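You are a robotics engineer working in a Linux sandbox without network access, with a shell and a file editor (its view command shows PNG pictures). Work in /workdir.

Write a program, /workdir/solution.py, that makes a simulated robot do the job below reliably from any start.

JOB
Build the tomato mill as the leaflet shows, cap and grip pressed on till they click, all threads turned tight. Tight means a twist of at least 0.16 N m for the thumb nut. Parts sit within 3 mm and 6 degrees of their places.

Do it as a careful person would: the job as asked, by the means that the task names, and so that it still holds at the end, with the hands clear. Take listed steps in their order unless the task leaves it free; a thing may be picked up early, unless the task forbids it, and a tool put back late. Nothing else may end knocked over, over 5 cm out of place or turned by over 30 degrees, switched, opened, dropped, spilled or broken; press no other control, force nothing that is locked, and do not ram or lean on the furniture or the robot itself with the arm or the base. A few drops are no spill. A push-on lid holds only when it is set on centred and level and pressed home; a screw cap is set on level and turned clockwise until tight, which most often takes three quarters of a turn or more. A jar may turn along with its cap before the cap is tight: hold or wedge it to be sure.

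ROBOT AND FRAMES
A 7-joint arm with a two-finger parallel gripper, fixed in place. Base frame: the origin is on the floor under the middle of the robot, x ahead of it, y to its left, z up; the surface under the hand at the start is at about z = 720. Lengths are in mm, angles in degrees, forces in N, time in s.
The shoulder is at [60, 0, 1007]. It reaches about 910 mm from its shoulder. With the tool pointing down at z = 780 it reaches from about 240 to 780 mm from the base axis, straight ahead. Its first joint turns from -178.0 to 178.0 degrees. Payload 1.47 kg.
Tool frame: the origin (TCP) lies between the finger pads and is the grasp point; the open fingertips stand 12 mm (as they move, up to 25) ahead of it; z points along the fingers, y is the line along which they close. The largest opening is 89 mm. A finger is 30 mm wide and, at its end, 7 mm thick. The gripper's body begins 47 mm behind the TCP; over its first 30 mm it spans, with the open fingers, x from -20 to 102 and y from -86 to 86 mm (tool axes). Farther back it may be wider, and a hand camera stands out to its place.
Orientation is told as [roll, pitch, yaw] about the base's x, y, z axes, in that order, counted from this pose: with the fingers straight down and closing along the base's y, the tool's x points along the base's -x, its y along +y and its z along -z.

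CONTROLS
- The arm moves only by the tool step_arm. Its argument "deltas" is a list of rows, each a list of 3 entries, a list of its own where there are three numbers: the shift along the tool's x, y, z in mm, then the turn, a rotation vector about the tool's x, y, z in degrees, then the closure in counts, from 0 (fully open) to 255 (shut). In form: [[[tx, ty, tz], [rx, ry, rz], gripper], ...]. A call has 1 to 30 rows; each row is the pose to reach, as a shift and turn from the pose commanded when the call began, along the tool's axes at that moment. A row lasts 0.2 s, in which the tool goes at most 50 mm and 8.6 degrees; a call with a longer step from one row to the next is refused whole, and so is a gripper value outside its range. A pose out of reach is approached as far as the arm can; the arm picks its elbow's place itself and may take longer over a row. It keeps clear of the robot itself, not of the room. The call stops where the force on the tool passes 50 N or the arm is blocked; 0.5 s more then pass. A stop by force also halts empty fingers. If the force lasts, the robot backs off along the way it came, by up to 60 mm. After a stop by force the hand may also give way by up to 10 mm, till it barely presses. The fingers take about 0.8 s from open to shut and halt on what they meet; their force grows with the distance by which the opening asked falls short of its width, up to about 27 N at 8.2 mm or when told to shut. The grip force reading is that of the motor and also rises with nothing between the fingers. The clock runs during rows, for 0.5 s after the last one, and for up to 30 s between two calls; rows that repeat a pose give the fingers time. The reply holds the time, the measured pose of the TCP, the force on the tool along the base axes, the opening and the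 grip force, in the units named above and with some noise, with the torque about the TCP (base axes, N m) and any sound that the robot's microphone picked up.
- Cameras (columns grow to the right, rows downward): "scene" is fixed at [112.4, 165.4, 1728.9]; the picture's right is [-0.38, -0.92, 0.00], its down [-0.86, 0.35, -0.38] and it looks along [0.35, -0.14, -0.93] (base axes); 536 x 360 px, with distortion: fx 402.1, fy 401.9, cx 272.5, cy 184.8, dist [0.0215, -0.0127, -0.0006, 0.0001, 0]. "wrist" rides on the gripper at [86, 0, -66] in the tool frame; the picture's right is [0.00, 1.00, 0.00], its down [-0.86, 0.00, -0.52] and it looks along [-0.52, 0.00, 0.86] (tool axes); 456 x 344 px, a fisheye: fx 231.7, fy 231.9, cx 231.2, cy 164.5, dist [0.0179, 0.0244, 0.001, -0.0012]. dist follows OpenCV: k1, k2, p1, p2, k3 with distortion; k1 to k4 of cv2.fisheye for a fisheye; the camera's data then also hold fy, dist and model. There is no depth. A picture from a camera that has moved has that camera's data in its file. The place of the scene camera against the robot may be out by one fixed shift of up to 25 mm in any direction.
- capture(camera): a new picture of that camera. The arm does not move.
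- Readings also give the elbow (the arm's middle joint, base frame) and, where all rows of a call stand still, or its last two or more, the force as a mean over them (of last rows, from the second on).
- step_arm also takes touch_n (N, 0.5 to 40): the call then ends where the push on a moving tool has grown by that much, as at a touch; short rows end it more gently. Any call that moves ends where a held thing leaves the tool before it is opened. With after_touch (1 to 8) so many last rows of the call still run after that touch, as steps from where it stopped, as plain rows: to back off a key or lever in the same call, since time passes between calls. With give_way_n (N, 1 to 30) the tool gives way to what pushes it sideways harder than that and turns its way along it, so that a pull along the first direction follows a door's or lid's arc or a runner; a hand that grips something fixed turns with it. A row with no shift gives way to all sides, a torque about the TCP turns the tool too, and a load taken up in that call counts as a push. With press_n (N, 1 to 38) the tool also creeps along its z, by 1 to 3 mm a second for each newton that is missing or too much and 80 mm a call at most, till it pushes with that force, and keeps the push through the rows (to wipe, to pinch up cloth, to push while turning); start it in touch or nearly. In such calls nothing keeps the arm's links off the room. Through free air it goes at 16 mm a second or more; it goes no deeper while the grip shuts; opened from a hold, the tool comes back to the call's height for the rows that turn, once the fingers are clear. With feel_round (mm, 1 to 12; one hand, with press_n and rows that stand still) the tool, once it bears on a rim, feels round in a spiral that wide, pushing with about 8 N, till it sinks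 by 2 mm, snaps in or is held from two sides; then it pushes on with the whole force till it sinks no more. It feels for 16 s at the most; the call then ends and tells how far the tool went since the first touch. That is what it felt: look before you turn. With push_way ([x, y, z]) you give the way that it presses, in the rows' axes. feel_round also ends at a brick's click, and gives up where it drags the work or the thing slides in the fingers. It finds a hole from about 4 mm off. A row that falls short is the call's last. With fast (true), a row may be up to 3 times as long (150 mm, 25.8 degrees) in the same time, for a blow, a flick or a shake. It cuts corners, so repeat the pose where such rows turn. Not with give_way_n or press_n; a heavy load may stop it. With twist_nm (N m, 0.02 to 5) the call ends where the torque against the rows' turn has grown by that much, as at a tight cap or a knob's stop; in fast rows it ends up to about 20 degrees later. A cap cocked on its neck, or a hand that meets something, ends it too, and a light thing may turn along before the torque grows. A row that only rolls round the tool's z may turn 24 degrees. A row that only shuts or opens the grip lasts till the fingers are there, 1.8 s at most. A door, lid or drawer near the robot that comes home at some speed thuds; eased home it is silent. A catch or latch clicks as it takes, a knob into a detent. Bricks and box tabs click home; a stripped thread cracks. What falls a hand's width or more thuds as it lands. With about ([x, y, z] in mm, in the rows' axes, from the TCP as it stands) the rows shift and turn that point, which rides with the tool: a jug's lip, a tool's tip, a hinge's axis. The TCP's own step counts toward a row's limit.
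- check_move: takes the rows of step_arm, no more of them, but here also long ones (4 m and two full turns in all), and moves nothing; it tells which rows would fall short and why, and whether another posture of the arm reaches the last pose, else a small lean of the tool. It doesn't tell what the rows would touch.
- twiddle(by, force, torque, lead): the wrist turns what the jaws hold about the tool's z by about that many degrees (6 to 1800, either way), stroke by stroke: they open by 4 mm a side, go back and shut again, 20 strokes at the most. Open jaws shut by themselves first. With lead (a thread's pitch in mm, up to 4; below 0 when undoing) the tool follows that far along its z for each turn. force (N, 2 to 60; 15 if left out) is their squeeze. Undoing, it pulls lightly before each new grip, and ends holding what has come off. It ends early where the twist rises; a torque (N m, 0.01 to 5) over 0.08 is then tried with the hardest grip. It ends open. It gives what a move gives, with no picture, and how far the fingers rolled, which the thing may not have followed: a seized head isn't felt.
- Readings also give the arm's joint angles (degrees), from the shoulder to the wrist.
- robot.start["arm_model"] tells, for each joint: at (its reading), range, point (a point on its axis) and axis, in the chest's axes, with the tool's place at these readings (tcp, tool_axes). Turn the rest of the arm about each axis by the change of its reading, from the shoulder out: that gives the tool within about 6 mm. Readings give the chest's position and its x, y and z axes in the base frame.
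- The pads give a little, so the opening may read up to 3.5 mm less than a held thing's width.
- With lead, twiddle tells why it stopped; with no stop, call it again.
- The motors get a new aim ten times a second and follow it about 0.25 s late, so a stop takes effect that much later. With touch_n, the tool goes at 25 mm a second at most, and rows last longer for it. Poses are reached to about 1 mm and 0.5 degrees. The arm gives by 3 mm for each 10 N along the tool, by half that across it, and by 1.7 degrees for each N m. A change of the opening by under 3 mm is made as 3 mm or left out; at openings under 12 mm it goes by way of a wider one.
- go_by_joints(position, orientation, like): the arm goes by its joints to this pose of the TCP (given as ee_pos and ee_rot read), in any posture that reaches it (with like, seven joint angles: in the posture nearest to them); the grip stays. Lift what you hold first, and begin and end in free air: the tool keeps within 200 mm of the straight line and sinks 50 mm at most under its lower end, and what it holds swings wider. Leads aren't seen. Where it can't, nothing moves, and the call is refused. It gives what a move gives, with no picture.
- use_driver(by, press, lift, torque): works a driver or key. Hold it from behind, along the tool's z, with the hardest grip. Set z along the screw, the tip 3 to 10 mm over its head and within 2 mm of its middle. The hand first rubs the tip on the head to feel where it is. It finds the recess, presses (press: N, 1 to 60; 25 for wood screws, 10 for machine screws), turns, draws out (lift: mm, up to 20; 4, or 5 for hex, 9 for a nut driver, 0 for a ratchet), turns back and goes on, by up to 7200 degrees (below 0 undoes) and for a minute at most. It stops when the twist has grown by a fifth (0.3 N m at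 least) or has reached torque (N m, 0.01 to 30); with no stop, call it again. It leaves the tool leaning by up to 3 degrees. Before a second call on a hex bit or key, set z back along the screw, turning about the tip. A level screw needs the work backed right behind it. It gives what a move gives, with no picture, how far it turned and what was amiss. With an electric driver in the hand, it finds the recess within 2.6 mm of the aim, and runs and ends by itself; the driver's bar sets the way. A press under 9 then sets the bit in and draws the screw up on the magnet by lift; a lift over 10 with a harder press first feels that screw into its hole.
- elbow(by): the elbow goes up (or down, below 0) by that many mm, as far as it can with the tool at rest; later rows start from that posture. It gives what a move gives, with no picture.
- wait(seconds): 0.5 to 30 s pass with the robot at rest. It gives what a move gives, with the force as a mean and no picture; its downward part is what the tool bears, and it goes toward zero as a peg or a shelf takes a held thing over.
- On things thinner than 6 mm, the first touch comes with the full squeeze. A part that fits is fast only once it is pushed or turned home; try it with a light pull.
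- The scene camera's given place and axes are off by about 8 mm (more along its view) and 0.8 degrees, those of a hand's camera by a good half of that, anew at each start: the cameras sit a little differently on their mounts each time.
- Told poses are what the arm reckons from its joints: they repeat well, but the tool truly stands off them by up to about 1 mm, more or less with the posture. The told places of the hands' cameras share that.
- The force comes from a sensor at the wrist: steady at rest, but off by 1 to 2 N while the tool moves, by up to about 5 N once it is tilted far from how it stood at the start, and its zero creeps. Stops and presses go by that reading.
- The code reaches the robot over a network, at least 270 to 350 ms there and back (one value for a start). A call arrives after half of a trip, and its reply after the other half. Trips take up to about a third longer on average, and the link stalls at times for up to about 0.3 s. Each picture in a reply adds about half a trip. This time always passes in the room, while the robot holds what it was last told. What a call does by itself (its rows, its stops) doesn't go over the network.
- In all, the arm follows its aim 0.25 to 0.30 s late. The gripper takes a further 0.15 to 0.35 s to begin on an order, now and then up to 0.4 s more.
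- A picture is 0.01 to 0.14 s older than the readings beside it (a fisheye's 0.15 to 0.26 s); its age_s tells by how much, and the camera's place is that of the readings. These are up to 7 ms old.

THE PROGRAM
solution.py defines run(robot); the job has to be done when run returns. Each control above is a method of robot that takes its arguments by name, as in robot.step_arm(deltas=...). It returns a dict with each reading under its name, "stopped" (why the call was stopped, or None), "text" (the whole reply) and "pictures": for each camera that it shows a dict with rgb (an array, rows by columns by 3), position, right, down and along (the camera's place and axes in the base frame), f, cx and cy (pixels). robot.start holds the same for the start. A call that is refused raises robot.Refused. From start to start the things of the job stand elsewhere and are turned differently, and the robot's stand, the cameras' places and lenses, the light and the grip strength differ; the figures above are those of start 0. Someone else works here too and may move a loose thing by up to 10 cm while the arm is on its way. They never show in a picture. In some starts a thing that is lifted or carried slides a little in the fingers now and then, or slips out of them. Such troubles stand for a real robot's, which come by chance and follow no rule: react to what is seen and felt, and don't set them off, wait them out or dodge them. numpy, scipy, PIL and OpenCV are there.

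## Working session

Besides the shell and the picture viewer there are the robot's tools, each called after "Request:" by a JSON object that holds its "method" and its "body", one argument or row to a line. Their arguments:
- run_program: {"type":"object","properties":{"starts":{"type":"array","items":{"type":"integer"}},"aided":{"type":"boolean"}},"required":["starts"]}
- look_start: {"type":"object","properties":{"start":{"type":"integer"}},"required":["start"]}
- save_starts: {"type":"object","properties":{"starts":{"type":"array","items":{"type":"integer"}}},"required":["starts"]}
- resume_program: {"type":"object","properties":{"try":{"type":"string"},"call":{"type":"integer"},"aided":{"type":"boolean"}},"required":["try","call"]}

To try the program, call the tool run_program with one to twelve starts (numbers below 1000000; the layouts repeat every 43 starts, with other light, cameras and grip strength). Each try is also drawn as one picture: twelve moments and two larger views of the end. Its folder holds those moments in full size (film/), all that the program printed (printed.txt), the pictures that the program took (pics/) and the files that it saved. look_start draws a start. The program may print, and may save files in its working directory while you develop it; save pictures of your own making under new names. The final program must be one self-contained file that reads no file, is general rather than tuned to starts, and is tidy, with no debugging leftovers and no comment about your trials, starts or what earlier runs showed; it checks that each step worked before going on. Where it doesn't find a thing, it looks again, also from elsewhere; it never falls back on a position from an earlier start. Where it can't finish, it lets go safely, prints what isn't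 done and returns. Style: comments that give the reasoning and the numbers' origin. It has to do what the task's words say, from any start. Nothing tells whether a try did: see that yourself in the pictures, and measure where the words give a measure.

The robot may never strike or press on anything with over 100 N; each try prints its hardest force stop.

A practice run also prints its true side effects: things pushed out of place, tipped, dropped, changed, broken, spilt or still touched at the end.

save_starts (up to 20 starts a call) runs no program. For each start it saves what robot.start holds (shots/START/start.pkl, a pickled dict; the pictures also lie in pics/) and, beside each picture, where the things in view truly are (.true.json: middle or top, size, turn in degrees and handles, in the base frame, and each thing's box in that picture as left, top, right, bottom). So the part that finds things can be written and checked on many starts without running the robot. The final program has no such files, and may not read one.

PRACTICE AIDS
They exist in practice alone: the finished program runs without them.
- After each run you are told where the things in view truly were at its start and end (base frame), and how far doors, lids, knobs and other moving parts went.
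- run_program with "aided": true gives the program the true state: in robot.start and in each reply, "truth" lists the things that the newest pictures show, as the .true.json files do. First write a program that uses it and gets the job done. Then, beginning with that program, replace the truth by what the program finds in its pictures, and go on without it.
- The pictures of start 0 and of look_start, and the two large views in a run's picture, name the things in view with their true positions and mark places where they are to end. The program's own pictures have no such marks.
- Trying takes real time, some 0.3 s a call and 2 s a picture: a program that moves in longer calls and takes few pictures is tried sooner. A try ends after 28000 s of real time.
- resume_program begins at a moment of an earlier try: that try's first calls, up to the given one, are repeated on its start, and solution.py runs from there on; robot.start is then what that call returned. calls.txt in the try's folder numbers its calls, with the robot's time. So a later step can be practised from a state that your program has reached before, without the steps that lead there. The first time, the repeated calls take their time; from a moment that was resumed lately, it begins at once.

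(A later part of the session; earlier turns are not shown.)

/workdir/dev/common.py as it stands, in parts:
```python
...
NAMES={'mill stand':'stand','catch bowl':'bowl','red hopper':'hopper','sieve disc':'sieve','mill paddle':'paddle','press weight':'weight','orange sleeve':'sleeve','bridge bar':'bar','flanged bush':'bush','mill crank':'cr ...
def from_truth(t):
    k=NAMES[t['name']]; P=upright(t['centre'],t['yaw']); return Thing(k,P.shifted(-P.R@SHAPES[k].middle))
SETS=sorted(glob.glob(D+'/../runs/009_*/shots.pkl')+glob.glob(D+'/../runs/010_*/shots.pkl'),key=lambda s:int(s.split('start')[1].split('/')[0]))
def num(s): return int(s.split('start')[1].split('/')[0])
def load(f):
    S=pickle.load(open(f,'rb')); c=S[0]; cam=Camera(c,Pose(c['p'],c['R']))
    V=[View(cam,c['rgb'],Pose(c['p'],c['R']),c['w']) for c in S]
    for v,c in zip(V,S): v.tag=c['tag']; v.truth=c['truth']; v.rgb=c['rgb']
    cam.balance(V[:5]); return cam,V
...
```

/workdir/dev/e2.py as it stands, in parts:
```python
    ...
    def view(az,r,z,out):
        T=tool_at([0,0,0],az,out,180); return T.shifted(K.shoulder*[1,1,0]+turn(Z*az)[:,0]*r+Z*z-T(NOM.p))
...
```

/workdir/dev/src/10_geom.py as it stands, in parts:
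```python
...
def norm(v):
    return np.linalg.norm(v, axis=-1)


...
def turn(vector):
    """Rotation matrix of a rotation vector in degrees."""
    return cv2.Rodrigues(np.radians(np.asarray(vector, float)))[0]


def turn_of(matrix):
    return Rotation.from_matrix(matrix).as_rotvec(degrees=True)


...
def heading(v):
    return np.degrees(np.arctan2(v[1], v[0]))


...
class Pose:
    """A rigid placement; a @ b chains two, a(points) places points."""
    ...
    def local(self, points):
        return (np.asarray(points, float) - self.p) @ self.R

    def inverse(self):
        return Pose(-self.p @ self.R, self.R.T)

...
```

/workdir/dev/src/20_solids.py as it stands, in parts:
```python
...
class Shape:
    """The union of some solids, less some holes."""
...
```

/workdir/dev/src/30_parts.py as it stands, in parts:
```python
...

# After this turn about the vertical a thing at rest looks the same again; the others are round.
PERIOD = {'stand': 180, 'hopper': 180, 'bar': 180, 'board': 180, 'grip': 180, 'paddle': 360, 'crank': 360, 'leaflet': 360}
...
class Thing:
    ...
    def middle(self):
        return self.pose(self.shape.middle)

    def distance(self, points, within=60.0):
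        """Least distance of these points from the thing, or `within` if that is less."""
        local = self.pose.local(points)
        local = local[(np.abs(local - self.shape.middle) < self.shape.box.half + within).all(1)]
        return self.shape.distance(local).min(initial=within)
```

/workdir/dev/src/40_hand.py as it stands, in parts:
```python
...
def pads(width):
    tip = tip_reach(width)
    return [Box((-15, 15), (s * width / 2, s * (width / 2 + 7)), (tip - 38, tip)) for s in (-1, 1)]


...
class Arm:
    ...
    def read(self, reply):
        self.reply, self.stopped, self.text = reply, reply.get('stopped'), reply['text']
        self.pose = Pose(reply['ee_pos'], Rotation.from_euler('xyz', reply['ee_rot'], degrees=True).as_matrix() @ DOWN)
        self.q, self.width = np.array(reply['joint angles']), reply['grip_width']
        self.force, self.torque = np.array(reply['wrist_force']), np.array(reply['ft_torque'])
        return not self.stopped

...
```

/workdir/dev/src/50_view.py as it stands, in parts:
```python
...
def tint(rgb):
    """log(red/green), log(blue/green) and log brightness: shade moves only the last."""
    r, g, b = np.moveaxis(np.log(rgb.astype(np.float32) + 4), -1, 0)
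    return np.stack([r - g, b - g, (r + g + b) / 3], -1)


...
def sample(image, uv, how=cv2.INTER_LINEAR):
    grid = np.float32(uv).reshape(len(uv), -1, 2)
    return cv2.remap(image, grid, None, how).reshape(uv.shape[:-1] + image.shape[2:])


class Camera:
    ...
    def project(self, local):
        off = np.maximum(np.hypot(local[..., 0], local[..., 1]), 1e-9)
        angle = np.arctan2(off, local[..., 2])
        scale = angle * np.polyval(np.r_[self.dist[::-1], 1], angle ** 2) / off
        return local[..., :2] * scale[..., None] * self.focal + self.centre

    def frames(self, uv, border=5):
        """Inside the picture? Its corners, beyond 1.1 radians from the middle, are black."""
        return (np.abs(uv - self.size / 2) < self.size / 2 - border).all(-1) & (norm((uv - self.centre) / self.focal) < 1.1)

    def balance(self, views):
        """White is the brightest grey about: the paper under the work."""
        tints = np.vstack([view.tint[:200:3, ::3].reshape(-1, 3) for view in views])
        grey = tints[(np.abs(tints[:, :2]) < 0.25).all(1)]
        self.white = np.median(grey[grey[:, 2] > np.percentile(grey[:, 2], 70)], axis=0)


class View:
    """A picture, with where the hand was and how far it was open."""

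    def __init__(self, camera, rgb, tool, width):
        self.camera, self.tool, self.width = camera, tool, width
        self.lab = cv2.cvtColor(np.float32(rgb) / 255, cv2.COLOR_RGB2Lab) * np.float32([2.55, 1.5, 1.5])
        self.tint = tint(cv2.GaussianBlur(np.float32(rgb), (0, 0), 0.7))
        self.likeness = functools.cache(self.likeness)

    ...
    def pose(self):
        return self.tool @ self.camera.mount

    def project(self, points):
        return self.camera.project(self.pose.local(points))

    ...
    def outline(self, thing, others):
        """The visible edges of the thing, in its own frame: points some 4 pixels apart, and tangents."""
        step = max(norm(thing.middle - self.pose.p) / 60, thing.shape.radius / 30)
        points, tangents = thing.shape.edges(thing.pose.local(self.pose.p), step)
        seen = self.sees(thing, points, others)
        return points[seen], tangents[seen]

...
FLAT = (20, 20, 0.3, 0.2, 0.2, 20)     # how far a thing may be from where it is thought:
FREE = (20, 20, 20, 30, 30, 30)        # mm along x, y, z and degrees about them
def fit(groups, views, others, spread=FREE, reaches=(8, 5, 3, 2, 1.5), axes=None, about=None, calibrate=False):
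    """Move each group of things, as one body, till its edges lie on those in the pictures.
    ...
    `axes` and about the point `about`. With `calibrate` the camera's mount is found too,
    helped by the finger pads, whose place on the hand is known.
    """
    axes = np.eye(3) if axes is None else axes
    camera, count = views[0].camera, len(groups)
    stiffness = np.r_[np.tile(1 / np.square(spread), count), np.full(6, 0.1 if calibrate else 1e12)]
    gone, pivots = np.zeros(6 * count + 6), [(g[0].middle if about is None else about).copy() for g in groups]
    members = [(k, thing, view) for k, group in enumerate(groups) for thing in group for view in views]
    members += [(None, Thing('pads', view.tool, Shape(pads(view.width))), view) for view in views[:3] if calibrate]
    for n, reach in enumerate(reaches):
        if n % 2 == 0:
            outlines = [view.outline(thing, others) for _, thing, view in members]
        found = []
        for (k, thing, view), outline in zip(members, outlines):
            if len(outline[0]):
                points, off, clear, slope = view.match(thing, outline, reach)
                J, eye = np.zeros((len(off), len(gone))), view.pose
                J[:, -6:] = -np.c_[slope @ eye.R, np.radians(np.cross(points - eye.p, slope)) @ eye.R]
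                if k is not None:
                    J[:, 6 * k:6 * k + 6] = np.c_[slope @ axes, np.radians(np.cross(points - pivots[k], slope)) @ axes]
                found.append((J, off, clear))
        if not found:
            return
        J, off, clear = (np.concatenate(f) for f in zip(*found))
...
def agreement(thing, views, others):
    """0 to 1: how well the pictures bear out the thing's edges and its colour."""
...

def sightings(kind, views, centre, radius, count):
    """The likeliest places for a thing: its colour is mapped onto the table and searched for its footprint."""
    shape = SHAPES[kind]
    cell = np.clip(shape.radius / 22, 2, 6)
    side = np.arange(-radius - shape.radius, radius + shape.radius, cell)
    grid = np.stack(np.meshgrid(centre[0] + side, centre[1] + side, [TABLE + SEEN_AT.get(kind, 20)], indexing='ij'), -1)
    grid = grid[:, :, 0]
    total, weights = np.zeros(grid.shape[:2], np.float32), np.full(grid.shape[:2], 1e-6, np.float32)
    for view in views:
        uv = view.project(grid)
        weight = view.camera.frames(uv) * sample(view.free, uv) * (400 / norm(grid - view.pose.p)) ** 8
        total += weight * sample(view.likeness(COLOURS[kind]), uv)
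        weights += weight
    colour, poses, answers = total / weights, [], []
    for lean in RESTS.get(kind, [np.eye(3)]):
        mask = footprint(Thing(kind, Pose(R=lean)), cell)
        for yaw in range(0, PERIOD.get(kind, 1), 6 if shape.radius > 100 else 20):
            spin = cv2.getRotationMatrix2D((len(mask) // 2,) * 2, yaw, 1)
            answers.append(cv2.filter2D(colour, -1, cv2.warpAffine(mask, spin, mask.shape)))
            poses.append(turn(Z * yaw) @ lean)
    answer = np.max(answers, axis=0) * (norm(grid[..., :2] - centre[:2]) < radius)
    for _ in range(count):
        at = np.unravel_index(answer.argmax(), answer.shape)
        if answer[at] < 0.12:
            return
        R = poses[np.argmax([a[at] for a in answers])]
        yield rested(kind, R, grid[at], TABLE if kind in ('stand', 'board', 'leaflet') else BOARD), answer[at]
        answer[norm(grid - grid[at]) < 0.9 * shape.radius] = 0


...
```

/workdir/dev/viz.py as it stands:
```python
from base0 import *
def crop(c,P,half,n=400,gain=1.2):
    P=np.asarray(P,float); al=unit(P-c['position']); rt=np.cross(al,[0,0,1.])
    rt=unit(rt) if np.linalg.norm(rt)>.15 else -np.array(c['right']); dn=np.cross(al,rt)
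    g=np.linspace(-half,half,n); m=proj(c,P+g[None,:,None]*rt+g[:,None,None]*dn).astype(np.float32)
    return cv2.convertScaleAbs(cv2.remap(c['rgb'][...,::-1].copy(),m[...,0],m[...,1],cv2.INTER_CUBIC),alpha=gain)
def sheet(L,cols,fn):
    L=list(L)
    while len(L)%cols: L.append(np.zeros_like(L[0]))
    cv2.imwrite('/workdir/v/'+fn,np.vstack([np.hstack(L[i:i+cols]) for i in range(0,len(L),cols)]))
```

```bash
cd /workdir/dev && python - <<'E'
p='/workdir/dev/src/50_view.py'; s=open(p).read()
s=s.replace('''        """White is the brightest grey about: the paper under the work."""
        tints = np.vstack([view.tint[:200:3, ::3].reshape(-1, 3) for view in views])
        grey = tints[(np.abs(tints[:, :2]) < 0.25).all(1)]
        self.white = np.median(grey[grey[:, 2] > np.percentile(grey[:, 2], 70)], axis=0)
''','''        """White is the brightest grey about, the paper; overexposed pixels tell nothing of its hue."""
        tints = np.vstack([view.tint[:200:3, ::3].reshape(-1, 3) for view in views])
        grey = tints[(np.abs(tints[:, :2]) < 0.25).all(1)]
        grey = grey[grey[:, 2] > np.percentile(grey[:, 2], 70)]
        whole = grey[:, 2] + np.abs(grey[:, :2]).max(1) < max(np.log(240), np.percentile(grey[:, 2], 10) + 0.1)
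        self.white = np.float32([*np.median(grey[whole if whole.any() else ~whole, :2], axis=0), np.median(grey[:, 2])])
''')
s=s.replace("def sightings(kind, views, centre, radius, count):","def sightings(kind, views, others, centre, radius, count):")
s=s.replace('''    for _ in range(count):
''','''    for other in others:
        if other.kind not in ('stand', 'board') or other.kind == kind:
            answer[other.shape.box.distance(other.pose.local(grid)) < (15 if other.kind == 'leaflet' else 1)] = 0
    for _ in range(count):
''')
s+='''

def nearest(views, thing, count):
    """The views that show the thing from closest by."""
    shown = [v for v in views if v.camera.frames(uv := v.project(thing.middle[None]), 12)[0] and sample(v.free, uv)[0]]
    return sorted(shown or views, key=lambda v: norm(v.pose.p - thing.middle))[:count]


def postures(thing, thorough):
    """Ways in which the thing might be turned where it is, as starts for a fit."""
    yaw = turn(Z * heading(thing.pose.R[:, 2 if thing.kind == 'grip' else 0]))
    turns = [thing.pose.R]
    if thing.kind == 'paddle':
        turns += [turn(Z * a) for a in range(0, 360, 40)]
    elif thing.kind == 'crank':
        turns += [yaw @ turn(Z * a) @ turn(X * b) for a in (0, 180) for b in (0, 90, -90)]
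    elif thing.kind in SMALL and thorough:
        turns += [turn(Y * 0), turn(Y * 180)] + [yaw @ turn(Z * a) @ turn(Y * 90) for a in range(0, 360, 45)]
        turns += [yaw @ turn(Z * a) @ turn(Y * (55 if thing.kind == 'grip' else 35)) for a in range(0, 360, 60)]
    return [Thing(thing.kind, Pose(thing.middle - R @ thing.shape.middle, R)) for R in turns]


def settle(guesses, views, others, spread=FREE, reaches=(10, 6, 4, 2.5), **options):
    """Fit each guess; gives the one that the pictures bear out best, and how well."""
    for guess in guesses:
        fit([[guess]], views, others, spread, reaches, **options)
    scores = [agreement(guess, views, others) for guess in guesses]
    return guesses[np.argmax(scores)], max(scores)
'''
open(p,'w').write(s)
p='/workdir/dev/src/30_parts.py'; s=open(p).read()
s=s.replace("# After this turn","SMALL = ('weight', 'sleeve', 'bush', 'nut', 'cap', 'grip')    # round, and can lie any way up\n# After this turn")
open(p,'w').write(s)
E
cat > d2.py <<'E'
from common import *
N2=dict(NAMES); N2.update({'mill leaflet':'leaflet','mill parts board':'board'})
res={}
for f in SETS:
    if len(sys.argv)>1 and str(num(f)) not in sys.argv[1:]: continue
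    cam,V=load(f); T={}
    for v in V[:8]:
        for t in v.truth:
            k=N2.get(t['name'],'board' if 'board' in t['name'] else None)
            if k: T[k,tuple(t['centre'])]=t
    out=[]; t0=time.time(); things=[]; W=V[:8]
    for kind in ['stand','board','board','leaflet','hopper','bowl','paddle','sieve','bar','weight','sleeve','sleeve','nut','nut','cap','bush','crank','grip']:
        tr=[(np.array(c),t) for (k,c),t in T.items() if k==kind]; s=''; C=[]
        for th,a in sightings(kind,V[:5],things,np.array([400,150,0]),750,5):
            if C and a<C[0][2]*.6: break
            th,sc=settle(postures(th,False),nearest(W if kind!='stand' else V[:5],th,3),things,FLAT if kind in('stand','board','leaflet','paddle') else (20,20,5,5,5,30),(8,5,3,2)); C.append((sc*np.sqrt(a),th,a,sc))
        C.sort(key=lambda c:-c[0])
        for n,(x,th,a,sc) in enumerate(C[:2]):
            d=min([norm((th.middle-c)[:2]) for c,t in tr]+[999])
            s+=' %.2f'%sc+('(%.0f)'%d if d<25+th.shape.radius/8 else '!!' if n==0 and kind!='leaflet' else '')
        out.append(kind+s)
        if C: things.append(C[0][1])
        if kind=='stand':
            m0=cam.mount; fit([things],V[5:8]+nearest(V[:5],things[0],2),[],FLAT,(10,7,5,3,2,1.5,1.5),calibrate=True); d=m0.inverse()@cam.mount; out.append('mount %s %s'%(d.p.round(1),turn_of(d.R).round(2)))
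    print(num(f),'%.1fs'%(time.time()-t0),'; '.join(out),flush=True)
    res[num(f)]=(cam.mount.p,cam.mount.R,[(t.kind,t.pose.p,t.pose.R) for t in things])
    pickle.dump(res[num(f)],open('cache_%d.pkl'%num(f),'wb'))
E
export OMP_NUM_THREADS=1; (python d2.py 0 2 4 5 10 14 15 19 > o1.txt 2>&1 &  python d2.py 22 26 27 33 36 38 39 > o2.txt 2>&1; wait); cat o1.txt o2.txt
```

```text
0 19.7s stand 0.60(3) 0.14; mount [-1.3  1.   1.9] [-0.05  0.37  0.43]; board 0.61(0) 0.44(1); board 0.44(1) 0.34(6); leaflet 0.76 0.30; hopper 0.70(1); bowl 0.46(1); paddle 0.66(0) 0.30; sieve 0.78(2) 0.21; bar 0.63(0) 0.38; weight 0.77(1); sleeve 0.59(1) 0.39(2); sleeve 0.39(2); nut 0.66(1) 0.66(1); nut 0.66(1); cap 0.64(0); bush 0.74(1); crank 0.51(0) 0.34; grip 0.32(4) 0.19
2 19.4s stand 0.51(6) 0.13; mount [-0.5 -1.3 -5.2] [ 1.02  0.63 -0.01]; board 0.43(1) 0.36(3); board 0.36(3) 0.15; leaflet 0.68 0.37; hopper 0.68(1); bowl 0.50(2); paddle 0.44(1) 0.27; sieve 0.63(2) 0.33; bar 0.76(4) 0.33; weight 0.84(2) 0.00; sleeve 0.62(2) 0.67(2); sleeve 0.67(2); nut 0.76(1) 0.58(3); nut 0.80(1) 0.58(3); cap 0.54(3) 0.38; bush 0.71(2) 0.12; crank 0.65(2) 0.41; grip 0.50(1)
4 19.2s stand 0.64(3) 0.13; mount [-0.3 -2.1  3.4] [-0.08 -0.39 -0.53]; board 0.66(1); board 0.44(1) 0.12; leaflet 0.66 0.17; hopper 0.71(1); bowl 0.51(1); paddle 0.65(2) 0.31; sieve 0.76(1) 0.34; bar 0.83(1) 0.24; weight 0.75(1); sleeve 0.39(1) 0.38(3); sleeve 0.38(3) 0.34(0); nut 0.70(2) 0.67(2); nut 0.67(2); cap 0.69(1); bush 0.71(1) 0.26; crank 0.57(2) 0.30; grip 0.47(2) 0.20
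5 19.0s stand 0.71(6) 0.12; mount [ 1.8 -1.9  2.1] [-0.69  0.85  1.08]; board 0.56(3) 0.42(2); board 0.42(2); leaflet 0.69 0.26; hopper 0.54(2); bowl 0.40(3); paddle 0.43(2) 0.37; sieve 0.72(6) 0.23; bar 0.52(4) 0.36; weight 0.70(3); sleeve 0.52(3) 0.47(3); sleeve 0.47(3); nut 0.63(5) 0.60(2); nut 0.60(2); cap 0.43(3) 0.39; bush 0.67(4) 0.21; crank 0.55(2) 0.27; grip 0.42(5) 0.18
10 17.3s stand 0.65(3); mount [ 3.1 -0.9 -3.2] [ 0.36 -0.04 -0.01]; board 0.57(0) 0.44(1); board 0.44(1) 0.24; leaflet 0.24 0.18; hopper 0.78(1); bowl 0.55(0); paddle 0.70(0) 0.32; sieve 0.78(1); bar 0.79(1); weight 0.84(1); sleeve 0.64(1) 0.33(1); sleeve 0.33(1); nut 0.73(2) 0.70(1); nut 0.70(1); cap 0.71(0) 0.48; bush 0.72(2) 0.18; crank 0.64(2); grip 0.38(1) 0.17
14 17.1s stand 0.60(5); mount [ 2.1  0.6 -0.1] [0.36 0.39 0.38]; board 0.54(1) 0.44(0); board 0.44(0); leaflet 0.27 0.22; hopper 0.70(2); bowl 0.42(1); paddle 0.61(1) 0.24; sieve 0.77(2); bar 0.63(1) 0.32; weight 0.50(2); sleeve 0.58(1) 0.56(1); sleeve 0.56(1); nut 0.63(1); nut 0.40(1); cap 0.63(0) 0.28; bush 0.61(1); crank 0.60(1); grip 0.24(2) 0.18
15 19.0s stand 0.64(4) 0.16; mount [-1.6 -1.7  6.4] [-0.65 -0.01 -0.31]; board 0.57(1) 0.52(1); board 0.52(1); leaflet 0.27 0.32; hopper 0.70(1); bowl 0.51(0); paddle 0.61(1) 0.42; sieve 0.73(1); bar 0.72(1); weight 0.79(1); sleeve 0.67(2) 0.59(2); sleeve 0.59(2); nut 0.68(2) 0.52(3); nut 0.52(3); cap 0.57(0) 0.41; bush 0.68(1) 0.33; crank 0.60(0) 0.36; grip 0.23(11) 0.21
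19 18.3s stand 0.44(3) 0.16; mount [ 0.5  4.2 -5.3] [ 0.2   0.35 -0.41]; board 0.57(1) 0.46(1); board 0.46(1); leaflet 0.19 0.17; hopper 0.73(0); bowl 0.50(1); paddle 0.65(2) 0.35; sieve 0.65(0) 0.27; bar 0.76(1) 0.30; weight 0.86(1) 0.13; sleeve 0.65(2) 0.64(1); sleeve 0.64(1); nut 0.71(1); nut 0.37(3); cap 0.62(1) 0.32; bush 0.74(2) 0.34; crank 0.63(1) 0.31; grip 0.27(9) 0.21
22 17.8s stand 0.74(7); mount [-0.3  0.9  1.9] [-0.56 -0.25 -0.21]; board 0.64(1) 0.44(1); board 0.44(1); leaflet 0.33 0.19; hopper 0.74(1); bowl 0.53(1); paddle 0.52(1) 0.35; sieve 0.72(1); bar 0.76(2); weight 0.72(2); sleeve 0.58(2) 0.55(2); sleeve 0.55(2); nut 0.62(2) 0.45(2); nut 0.45(2); cap 0.50(1) 0.36; bush 0.53(3) 0.15; crank 0.56(2); grip 0.22!! 0.20(9)
26 17.7s stand 0.58(3); mount [0.5 1.1 4. ] [0.53 0.01 0.48]; board 0.62!! 0.40(1); board 0.40(1); leaflet 0.21 0.19; hopper 0.75(1); bowl 0.54(1) 0.28; paddle 0.54(4) 0.35; sieve 0.71(1); bar 0.81(1); weight 0.78(11); sleeve 0.66(1) 0.66(1); sleeve 0.66(1) 0.01(21); nut 0.72(1) 0.66(0); nut 0.66(0); cap 0.76(1) 0.37; bush 0.70(0) 0.30; crank 0.50(1); grip 0.27(3) 0.27
27 20.0s stand 0.63(5) 0.10; mount [2.6 3.7 2.2] [-0.11 -0.05  0.44]; board 0.56(1); board 0.42(0) 0.08; leaflet 0.17 0.12; hopper 0.69(1); bowl 0.50(0); paddle 0.62(0) 0.28; sieve 0.78(2) 0.34; bar 0.78(0) 0.34; weight 0.62(1); sleeve 0.64(1) 0.56(1); sleeve 0.56(1) 0.56(1); nut 0.69(3) 0.63(2); nut 0.63(2); cap 0.60(1); bush 0.61(2) 0.24; crank 0.62(1) 0.35; grip 0.35(11) 0.21
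33 18.4s stand 0.67(2); mount [0.8 1.2 4.3] [ 0.16  0.12 -0.26]; board 0.68(1) 0.59(1); board 0.67(1) 0.59(1); leaflet 0.36 0.24; hopper 0.76(0); bowl 0.57(1); paddle 0.68(1) 0.40; sieve 0.81(5); bar 0.79(1) 0.32; weight 0.86(1); sleeve 0.72(1) 0.53(1); sleeve 0.66(1) 0.53(1); nut 0.69(2) 0.69(2); nut 0.69(2); cap 0.60(1) 0.42; bush 0.78(1) 0.24; crank 0.68(1) 0.32; grip 0.38(11) 0.14
Traceback (most recent call last):
  File "/workdir/dev/d2.py", line 24, in <module>
    m0=cam.mount; fit([things],V[5:8]+nearest(V[:5],things[0],2),[],FLAT,(10,7,5,3,2,1.5,1.5),calibrate=True); d=m0.inverse()@cam.mount; out.append('mount %s %s'%(d.p.round(1),turn_of(d.R).round(2)))
                                                    ~~~~~~^^^
IndexError: list index out of range
```

```bash
cd /workdir/dev && cat >> common.py <<'E'
def cached(n):
    f=[s for s in SETS if num(s)==n][0]; cam,V=load(f); p,R,T=pickle.load(open(D+'/cache_%d.pkl'%n,'rb')); cam.mount=Pose(p,R)
    return cam,V,[Thing(k,Pose(p,R)) for k,p,R in T]
def whole(v,things,s=2,pad=False):
    im=cv2.resize(v.rgb[...,::-1],None,fx=s,fy=s,interpolation=cv2.INTER_CUBIC)
    for t in list(things)+[Thing('pads',v.tool,Shape(pads(v.width)))]*pad:
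        for x,y in v.project(t.pose(v.outline(t,things)[0])): cv2.circle(im,(int(((x+.5)*s-.5)*16),int(((y+.5)*s-.5)*16)),int(8*s**.7),(255,0,255),-1,cv2.LINE_AA,4)
    return im
E
python - <<'E'
from common import *
L=[]
for n,i in ((5,5),(5,6),(10,2),(19,1)):
    cam,V,T=cached(n); L.append(whole(V[i],T,2,True))
sheet(L,2,'a.png')
cam,V=load([s for s in SETS if num(s)==36][0]); print(cam.white)
t=np.vstack([v.tint[:200:3,::3].reshape(-1,3) for v in V[:5]]); g=t[(abs(t[:,:2])<.25).all(1)]
for a in np.arange(4.2,5.6,.1): m=(g[:,2]>a)&(g[:,2]<a+.1); print(round(a,1),m.sum(),np.median(g[m],0).round(2) if m.any() else '')
E
```

```text
[ 0.04635477 -0.09957695  5.22594   ]
4.2 985 [ 0.04 -0.15  4.26]
4.3 1520 [ 0.03 -0.16  4.35]
4.4 2067 [ 0.02 -0.15  4.46]
4.5 3831 [-0.01 -0.1   4.56]
4.6 7685 [-0.22  0.21  4.64]
4.7 4537 [ 0.01 -0.13  4.75]
4.8 4131 [ 0.03 -0.13  4.85]
4.9 5090 [ 0.05 -0.13  4.95]
5.0 4009 [ 0.06 -0.12  5.04]
5.1 1988 [ 0.05 -0.11  5.13]
5.2 1095 [-0.12  0.08  5.26]
5.3 1760 [-0.11  0.08  5.37]
5.4 2999 [-0.11  0.07  5.46]
5.5 1088 [-0.11  0.    5.52]
```

View /workdir/v/a.png

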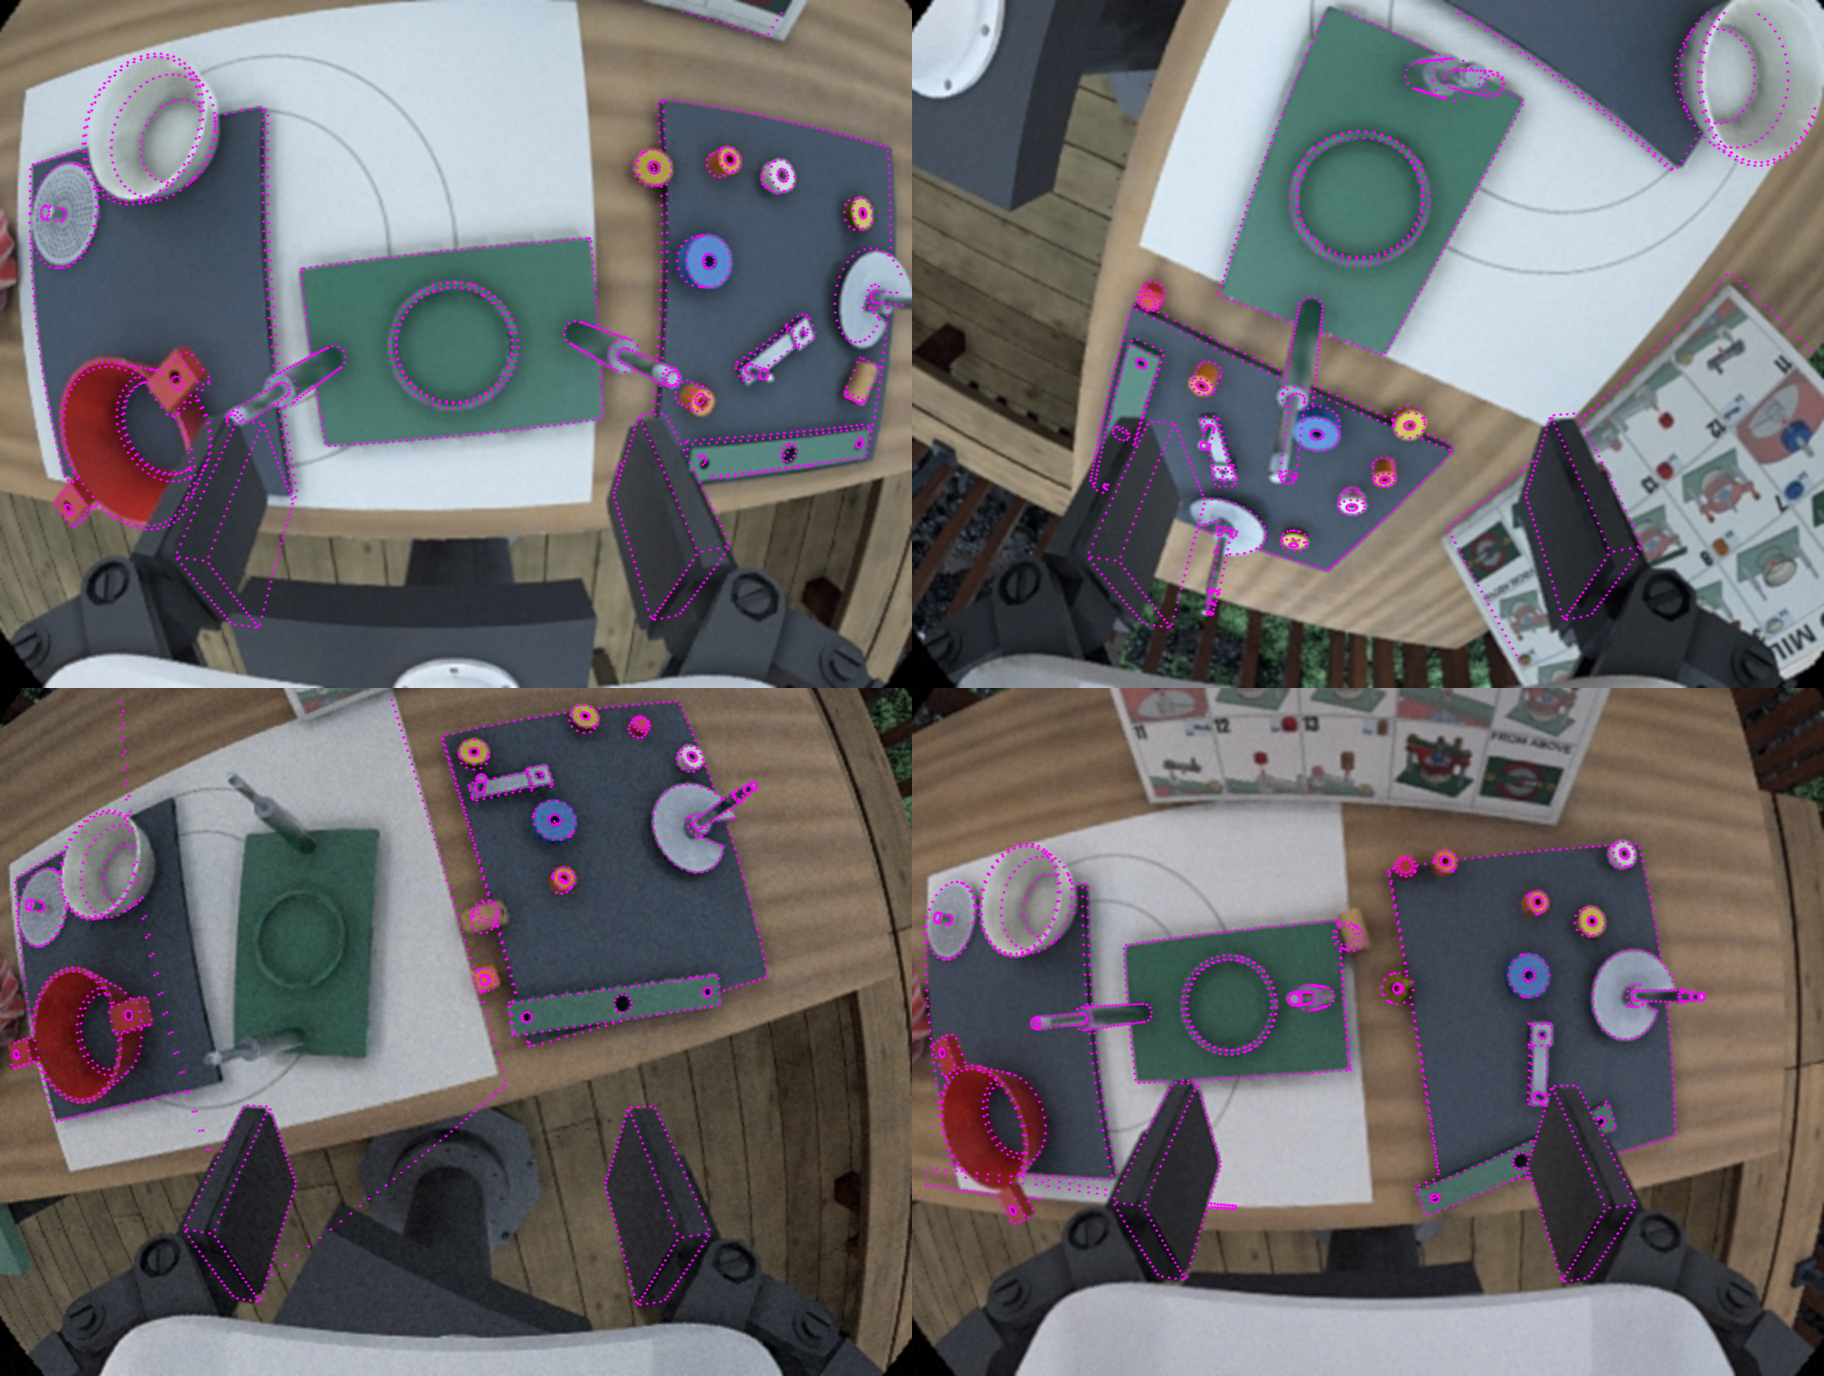

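```bash
cd /workdir/dev && python - <<'E'
p='/workdir/dev/src/50_view.py'; s=open(p).read()
a=s.index('        """White is the brightest grey'); b=s.index('class View')
s=s[:a]+'''        """White is the paper under the work: the brightest pixels, but for those that may be overexposed."""
        tints = np.vstack([view.tint[:200:3, ::3].reshape(-1, 3) for view in views])
        pale = tints[:, 2] - np.abs(tints[:, :2]).max(1)
        low, high = np.percentile(pale, (94, 97))
        self.white = np.median(tints[(pale >= low) & (pale <= high)], axis=0)


'''+s[b:]
s=s.replace('''    colour, poses, answers = total / weights, [], []
''','''    colour, poses, answers = total / weights, [], []
    if kind == 'leaflet':       # unlike the plain paper on the table, it is a patchwork of white and print
        share = cv2.GaussianBlur(colour, (0, 0), 1.2)
        colour = 4 * share * (1 - share)
''')
s=s.replace("for view in views[:3] if calibrate]\n    for n, reach in enumerate(reaches):","for view in views[:3] if calibrate]\n    for n, reach in enumerate(reaches):")
s=s.replace("            if len(outline[0]):\n                points, off","            if len(outline[0]) and (k is not None or reach < 3):\n                points, off")
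open(p,'w').write(s)
E
cat > d3.py <<'E'
from common import *
for f in SETS:
    cam,V=load(f); t=[t for v in V for t in v.truth if t['name']=='mill stand'][0]; m0=cam.mount; out=[]
    for mode,R in (('nopad',(10,7,5,4,3,3,3,3)),('pad',(2.5,2.5,2,1.5,1.5))):
        if mode=='nopad': st=from_truth(t); st.pose.p[2]=720
        W=V[5:8]+nearest(V[:5],st,2); m1=cam.mount
        fit([[st]],W,[],FLAT,R,calibrate=True); d=m1.inverse()@cam.mount
        out.append('%s %s %s st %s tilt %.2f sc %.2f'%(mode,(m0.R@d.p).round(1),turn_of(d.R).round(2),(st.middle-t['centre']).round(1),st.pose.tilt,agreement(st,W,[])))
    print(num(f),cam.white.round(2),' | '.join(out))
E
python d3.py
```

```text
0 [-0.01  0.02  5.31] nopad [-1.3 -1.1 -0.1] [-0.1   0.32  0.4 ] st [ 0.4 -0.1  0.3] tilt 0.02 sc 0.67 | pad [-0.6 -0.3  1.1] [0.05 0.06 0.02] st [ 0.6 -0.1 -0.5] tilt 0.06 sc 0.67
2 [0.01 0.01 5.36] nopad [11.3  3.1 -7.6] [ 0.13  0.19 -0.  ] st [ 0.1 -0.4 -0. ] tilt 0.10 sc 0.80 | pad [-0.4 -0.   0.6] [ 0.04 -0.    0.02] st [ 0.2 -0.4 -0.5] tilt 0.12 sc 0.79
4 [0.01 0.03 5.16] nopad [1.2 0.3 3.4] [-0.27 -0.52 -0.49] st [-0.5  0.3  0.2] tilt 0.05 sc 0.70 | pad [-1.2 -0.6  0.5] [ 0.2   0.13 -0.04] st [-0.3  0.3 -0.6] tilt 0.11 sc 0.69
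5 [-0.06  0.05  5.34] nopad [-4.1  7.1  4.6] [-0.09  0.14  0.28] st [-0.2 -0.9  0.1] tilt 0.09 sc 0.77 | pad [-0.9  0.   1.1] [ 0.12  0.01 -0.1 ] st [ 0.1 -1.  -0.7] tilt 0.10 sc 0.76
10 [-0.02  0.03  5.24] nopad [ 3.2  3.2 -4.2] [ 0.31 -0.05 -0.03] st [ 0.7 -0.5  0.3] tilt 0.06 sc 0.78 | pad [-0.9 -0.1  0.8] [0.12 0.02 0.02] st [ 0.8 -0.4 -0.3] tilt 0.08 sc 0.78
14 [-0.02  0.03  5.32] nopad [ 0.4  2.4 -2.5] [0.28 0.37 0.3 ] st [-0.3 -0.3  0.5] tilt 0.05 sc 0.69 | pad [-1.1 -0.4  1.6] [0.13 0.04 0.04] st [-0.2  0.  -0.4] tilt 0.08 sc 0.67
15 [ 0.04 -0.    5.32] nopad [-4.8  2.1  6.4] [-0.14 -0.59 -0.44] st [0.7 0.5 0.5] tilt 0.10 sc 0.78 | pad [-0.8 -0.8  1. ] [0.11 0.12 0.06] st [ 1.   0.5 -0.1] tilt 0.07 sc 0.77
19 [-0.    0.03  5.12] nopad [-0.1  0.9 -8.4] [ 0.14  0.28 -0.42] st [ 0.2  0.  -0. ] tilt 0.03 sc 0.72 | pad [-0.9 -0.4  0.8] [0.12 0.07 0.01] st [ 0.4 -0.  -0.7] tilt 0.06 sc 0.71
22 [ 0.01 -0.01  5.35] nopad [-5.4 -2.9 -1.4] [ 0.08  0.18 -0.18] st [0.6 0.8 0.5] tilt 0.13 sc 0.74 | pad [-1.1  0.1  0. ] [ 0.2  -0.03  0.  ] st [0.7 1.  0.3] tilt 0.15 sc 0.73
26 [-0.   -0.02  5.28] nopad [-1.7  0.7  6.5] [ 0.17 -0.03  0.44] st [ 0.5 -0.3  1.3] tilt 0.14 sc 0.75 | pad [-1.4 -0.4  1.5] [ 0.17  0.07 -0.  ] st [0.5 0.1 0.5] tilt 0.21 sc 0.73
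27 [0.03 0.   5.46] nopad [-3.7  3.1 -2.2] [-0.12 -0.14  0.44] st [ 0.4 -0.8  0.1] tilt 0.11 sc 0.69 | pad [-0.9 -0.5  1. ] [0.1  0.08 0.02] st [ 0.6 -0.8 -0.7] tilt 0.11 sc 0.69
33 [-0.04  0.05  5.29] nopad [-2.2  1.1  2.2] [-0.01  0.08 -0.31] st [0.4 0.1 0.2] tilt 0.04 sc 0.80 | pad [-1.1 -0.3  0.9] [0.17 0.05 0.04] st [ 0.6  0.4 -0.5] tilt 0.02 sc 0.79
36 [-0.11  0.07  5.47] nopad [ -2.1   2.2 -11.3] [ 0.21 -0.02 -0.02] st [ 0.5 -0.7  0.3] tilt 0.08 sc 0.81 | pad [-0.6 -0.8  1.1] [0.06 0.14 0.05] st [ 0.7 -0.5 -0.3] tilt 0.09 sc 0.80
38 [-0.01  0.03  5.32] nopad [-3.8  3.7  3. ] [ 0.    0.12 -0.16] st [-0.6 -0.7 -0.1] tilt 0.09 sc 0.74 | pad [-1.   0.1  1. ] [ 0.13 -0.02  0.02] st [-0.3 -0.6 -1.2] tilt 0.06 sc 0.73
39 [ 0.02 -0.02  5.19] nopad [  7.   -5.8 -10. ] [0.16 0.09 0.15] st [ 0.8 -0.2  0.6] tilt 0.10 sc 0.71 | pad [-0.8  0.1  0.6] [ 0.11 -0.01 -0.01] st [ 0.9 -0.1  0.2] tilt 0.13 sc 0.70
```

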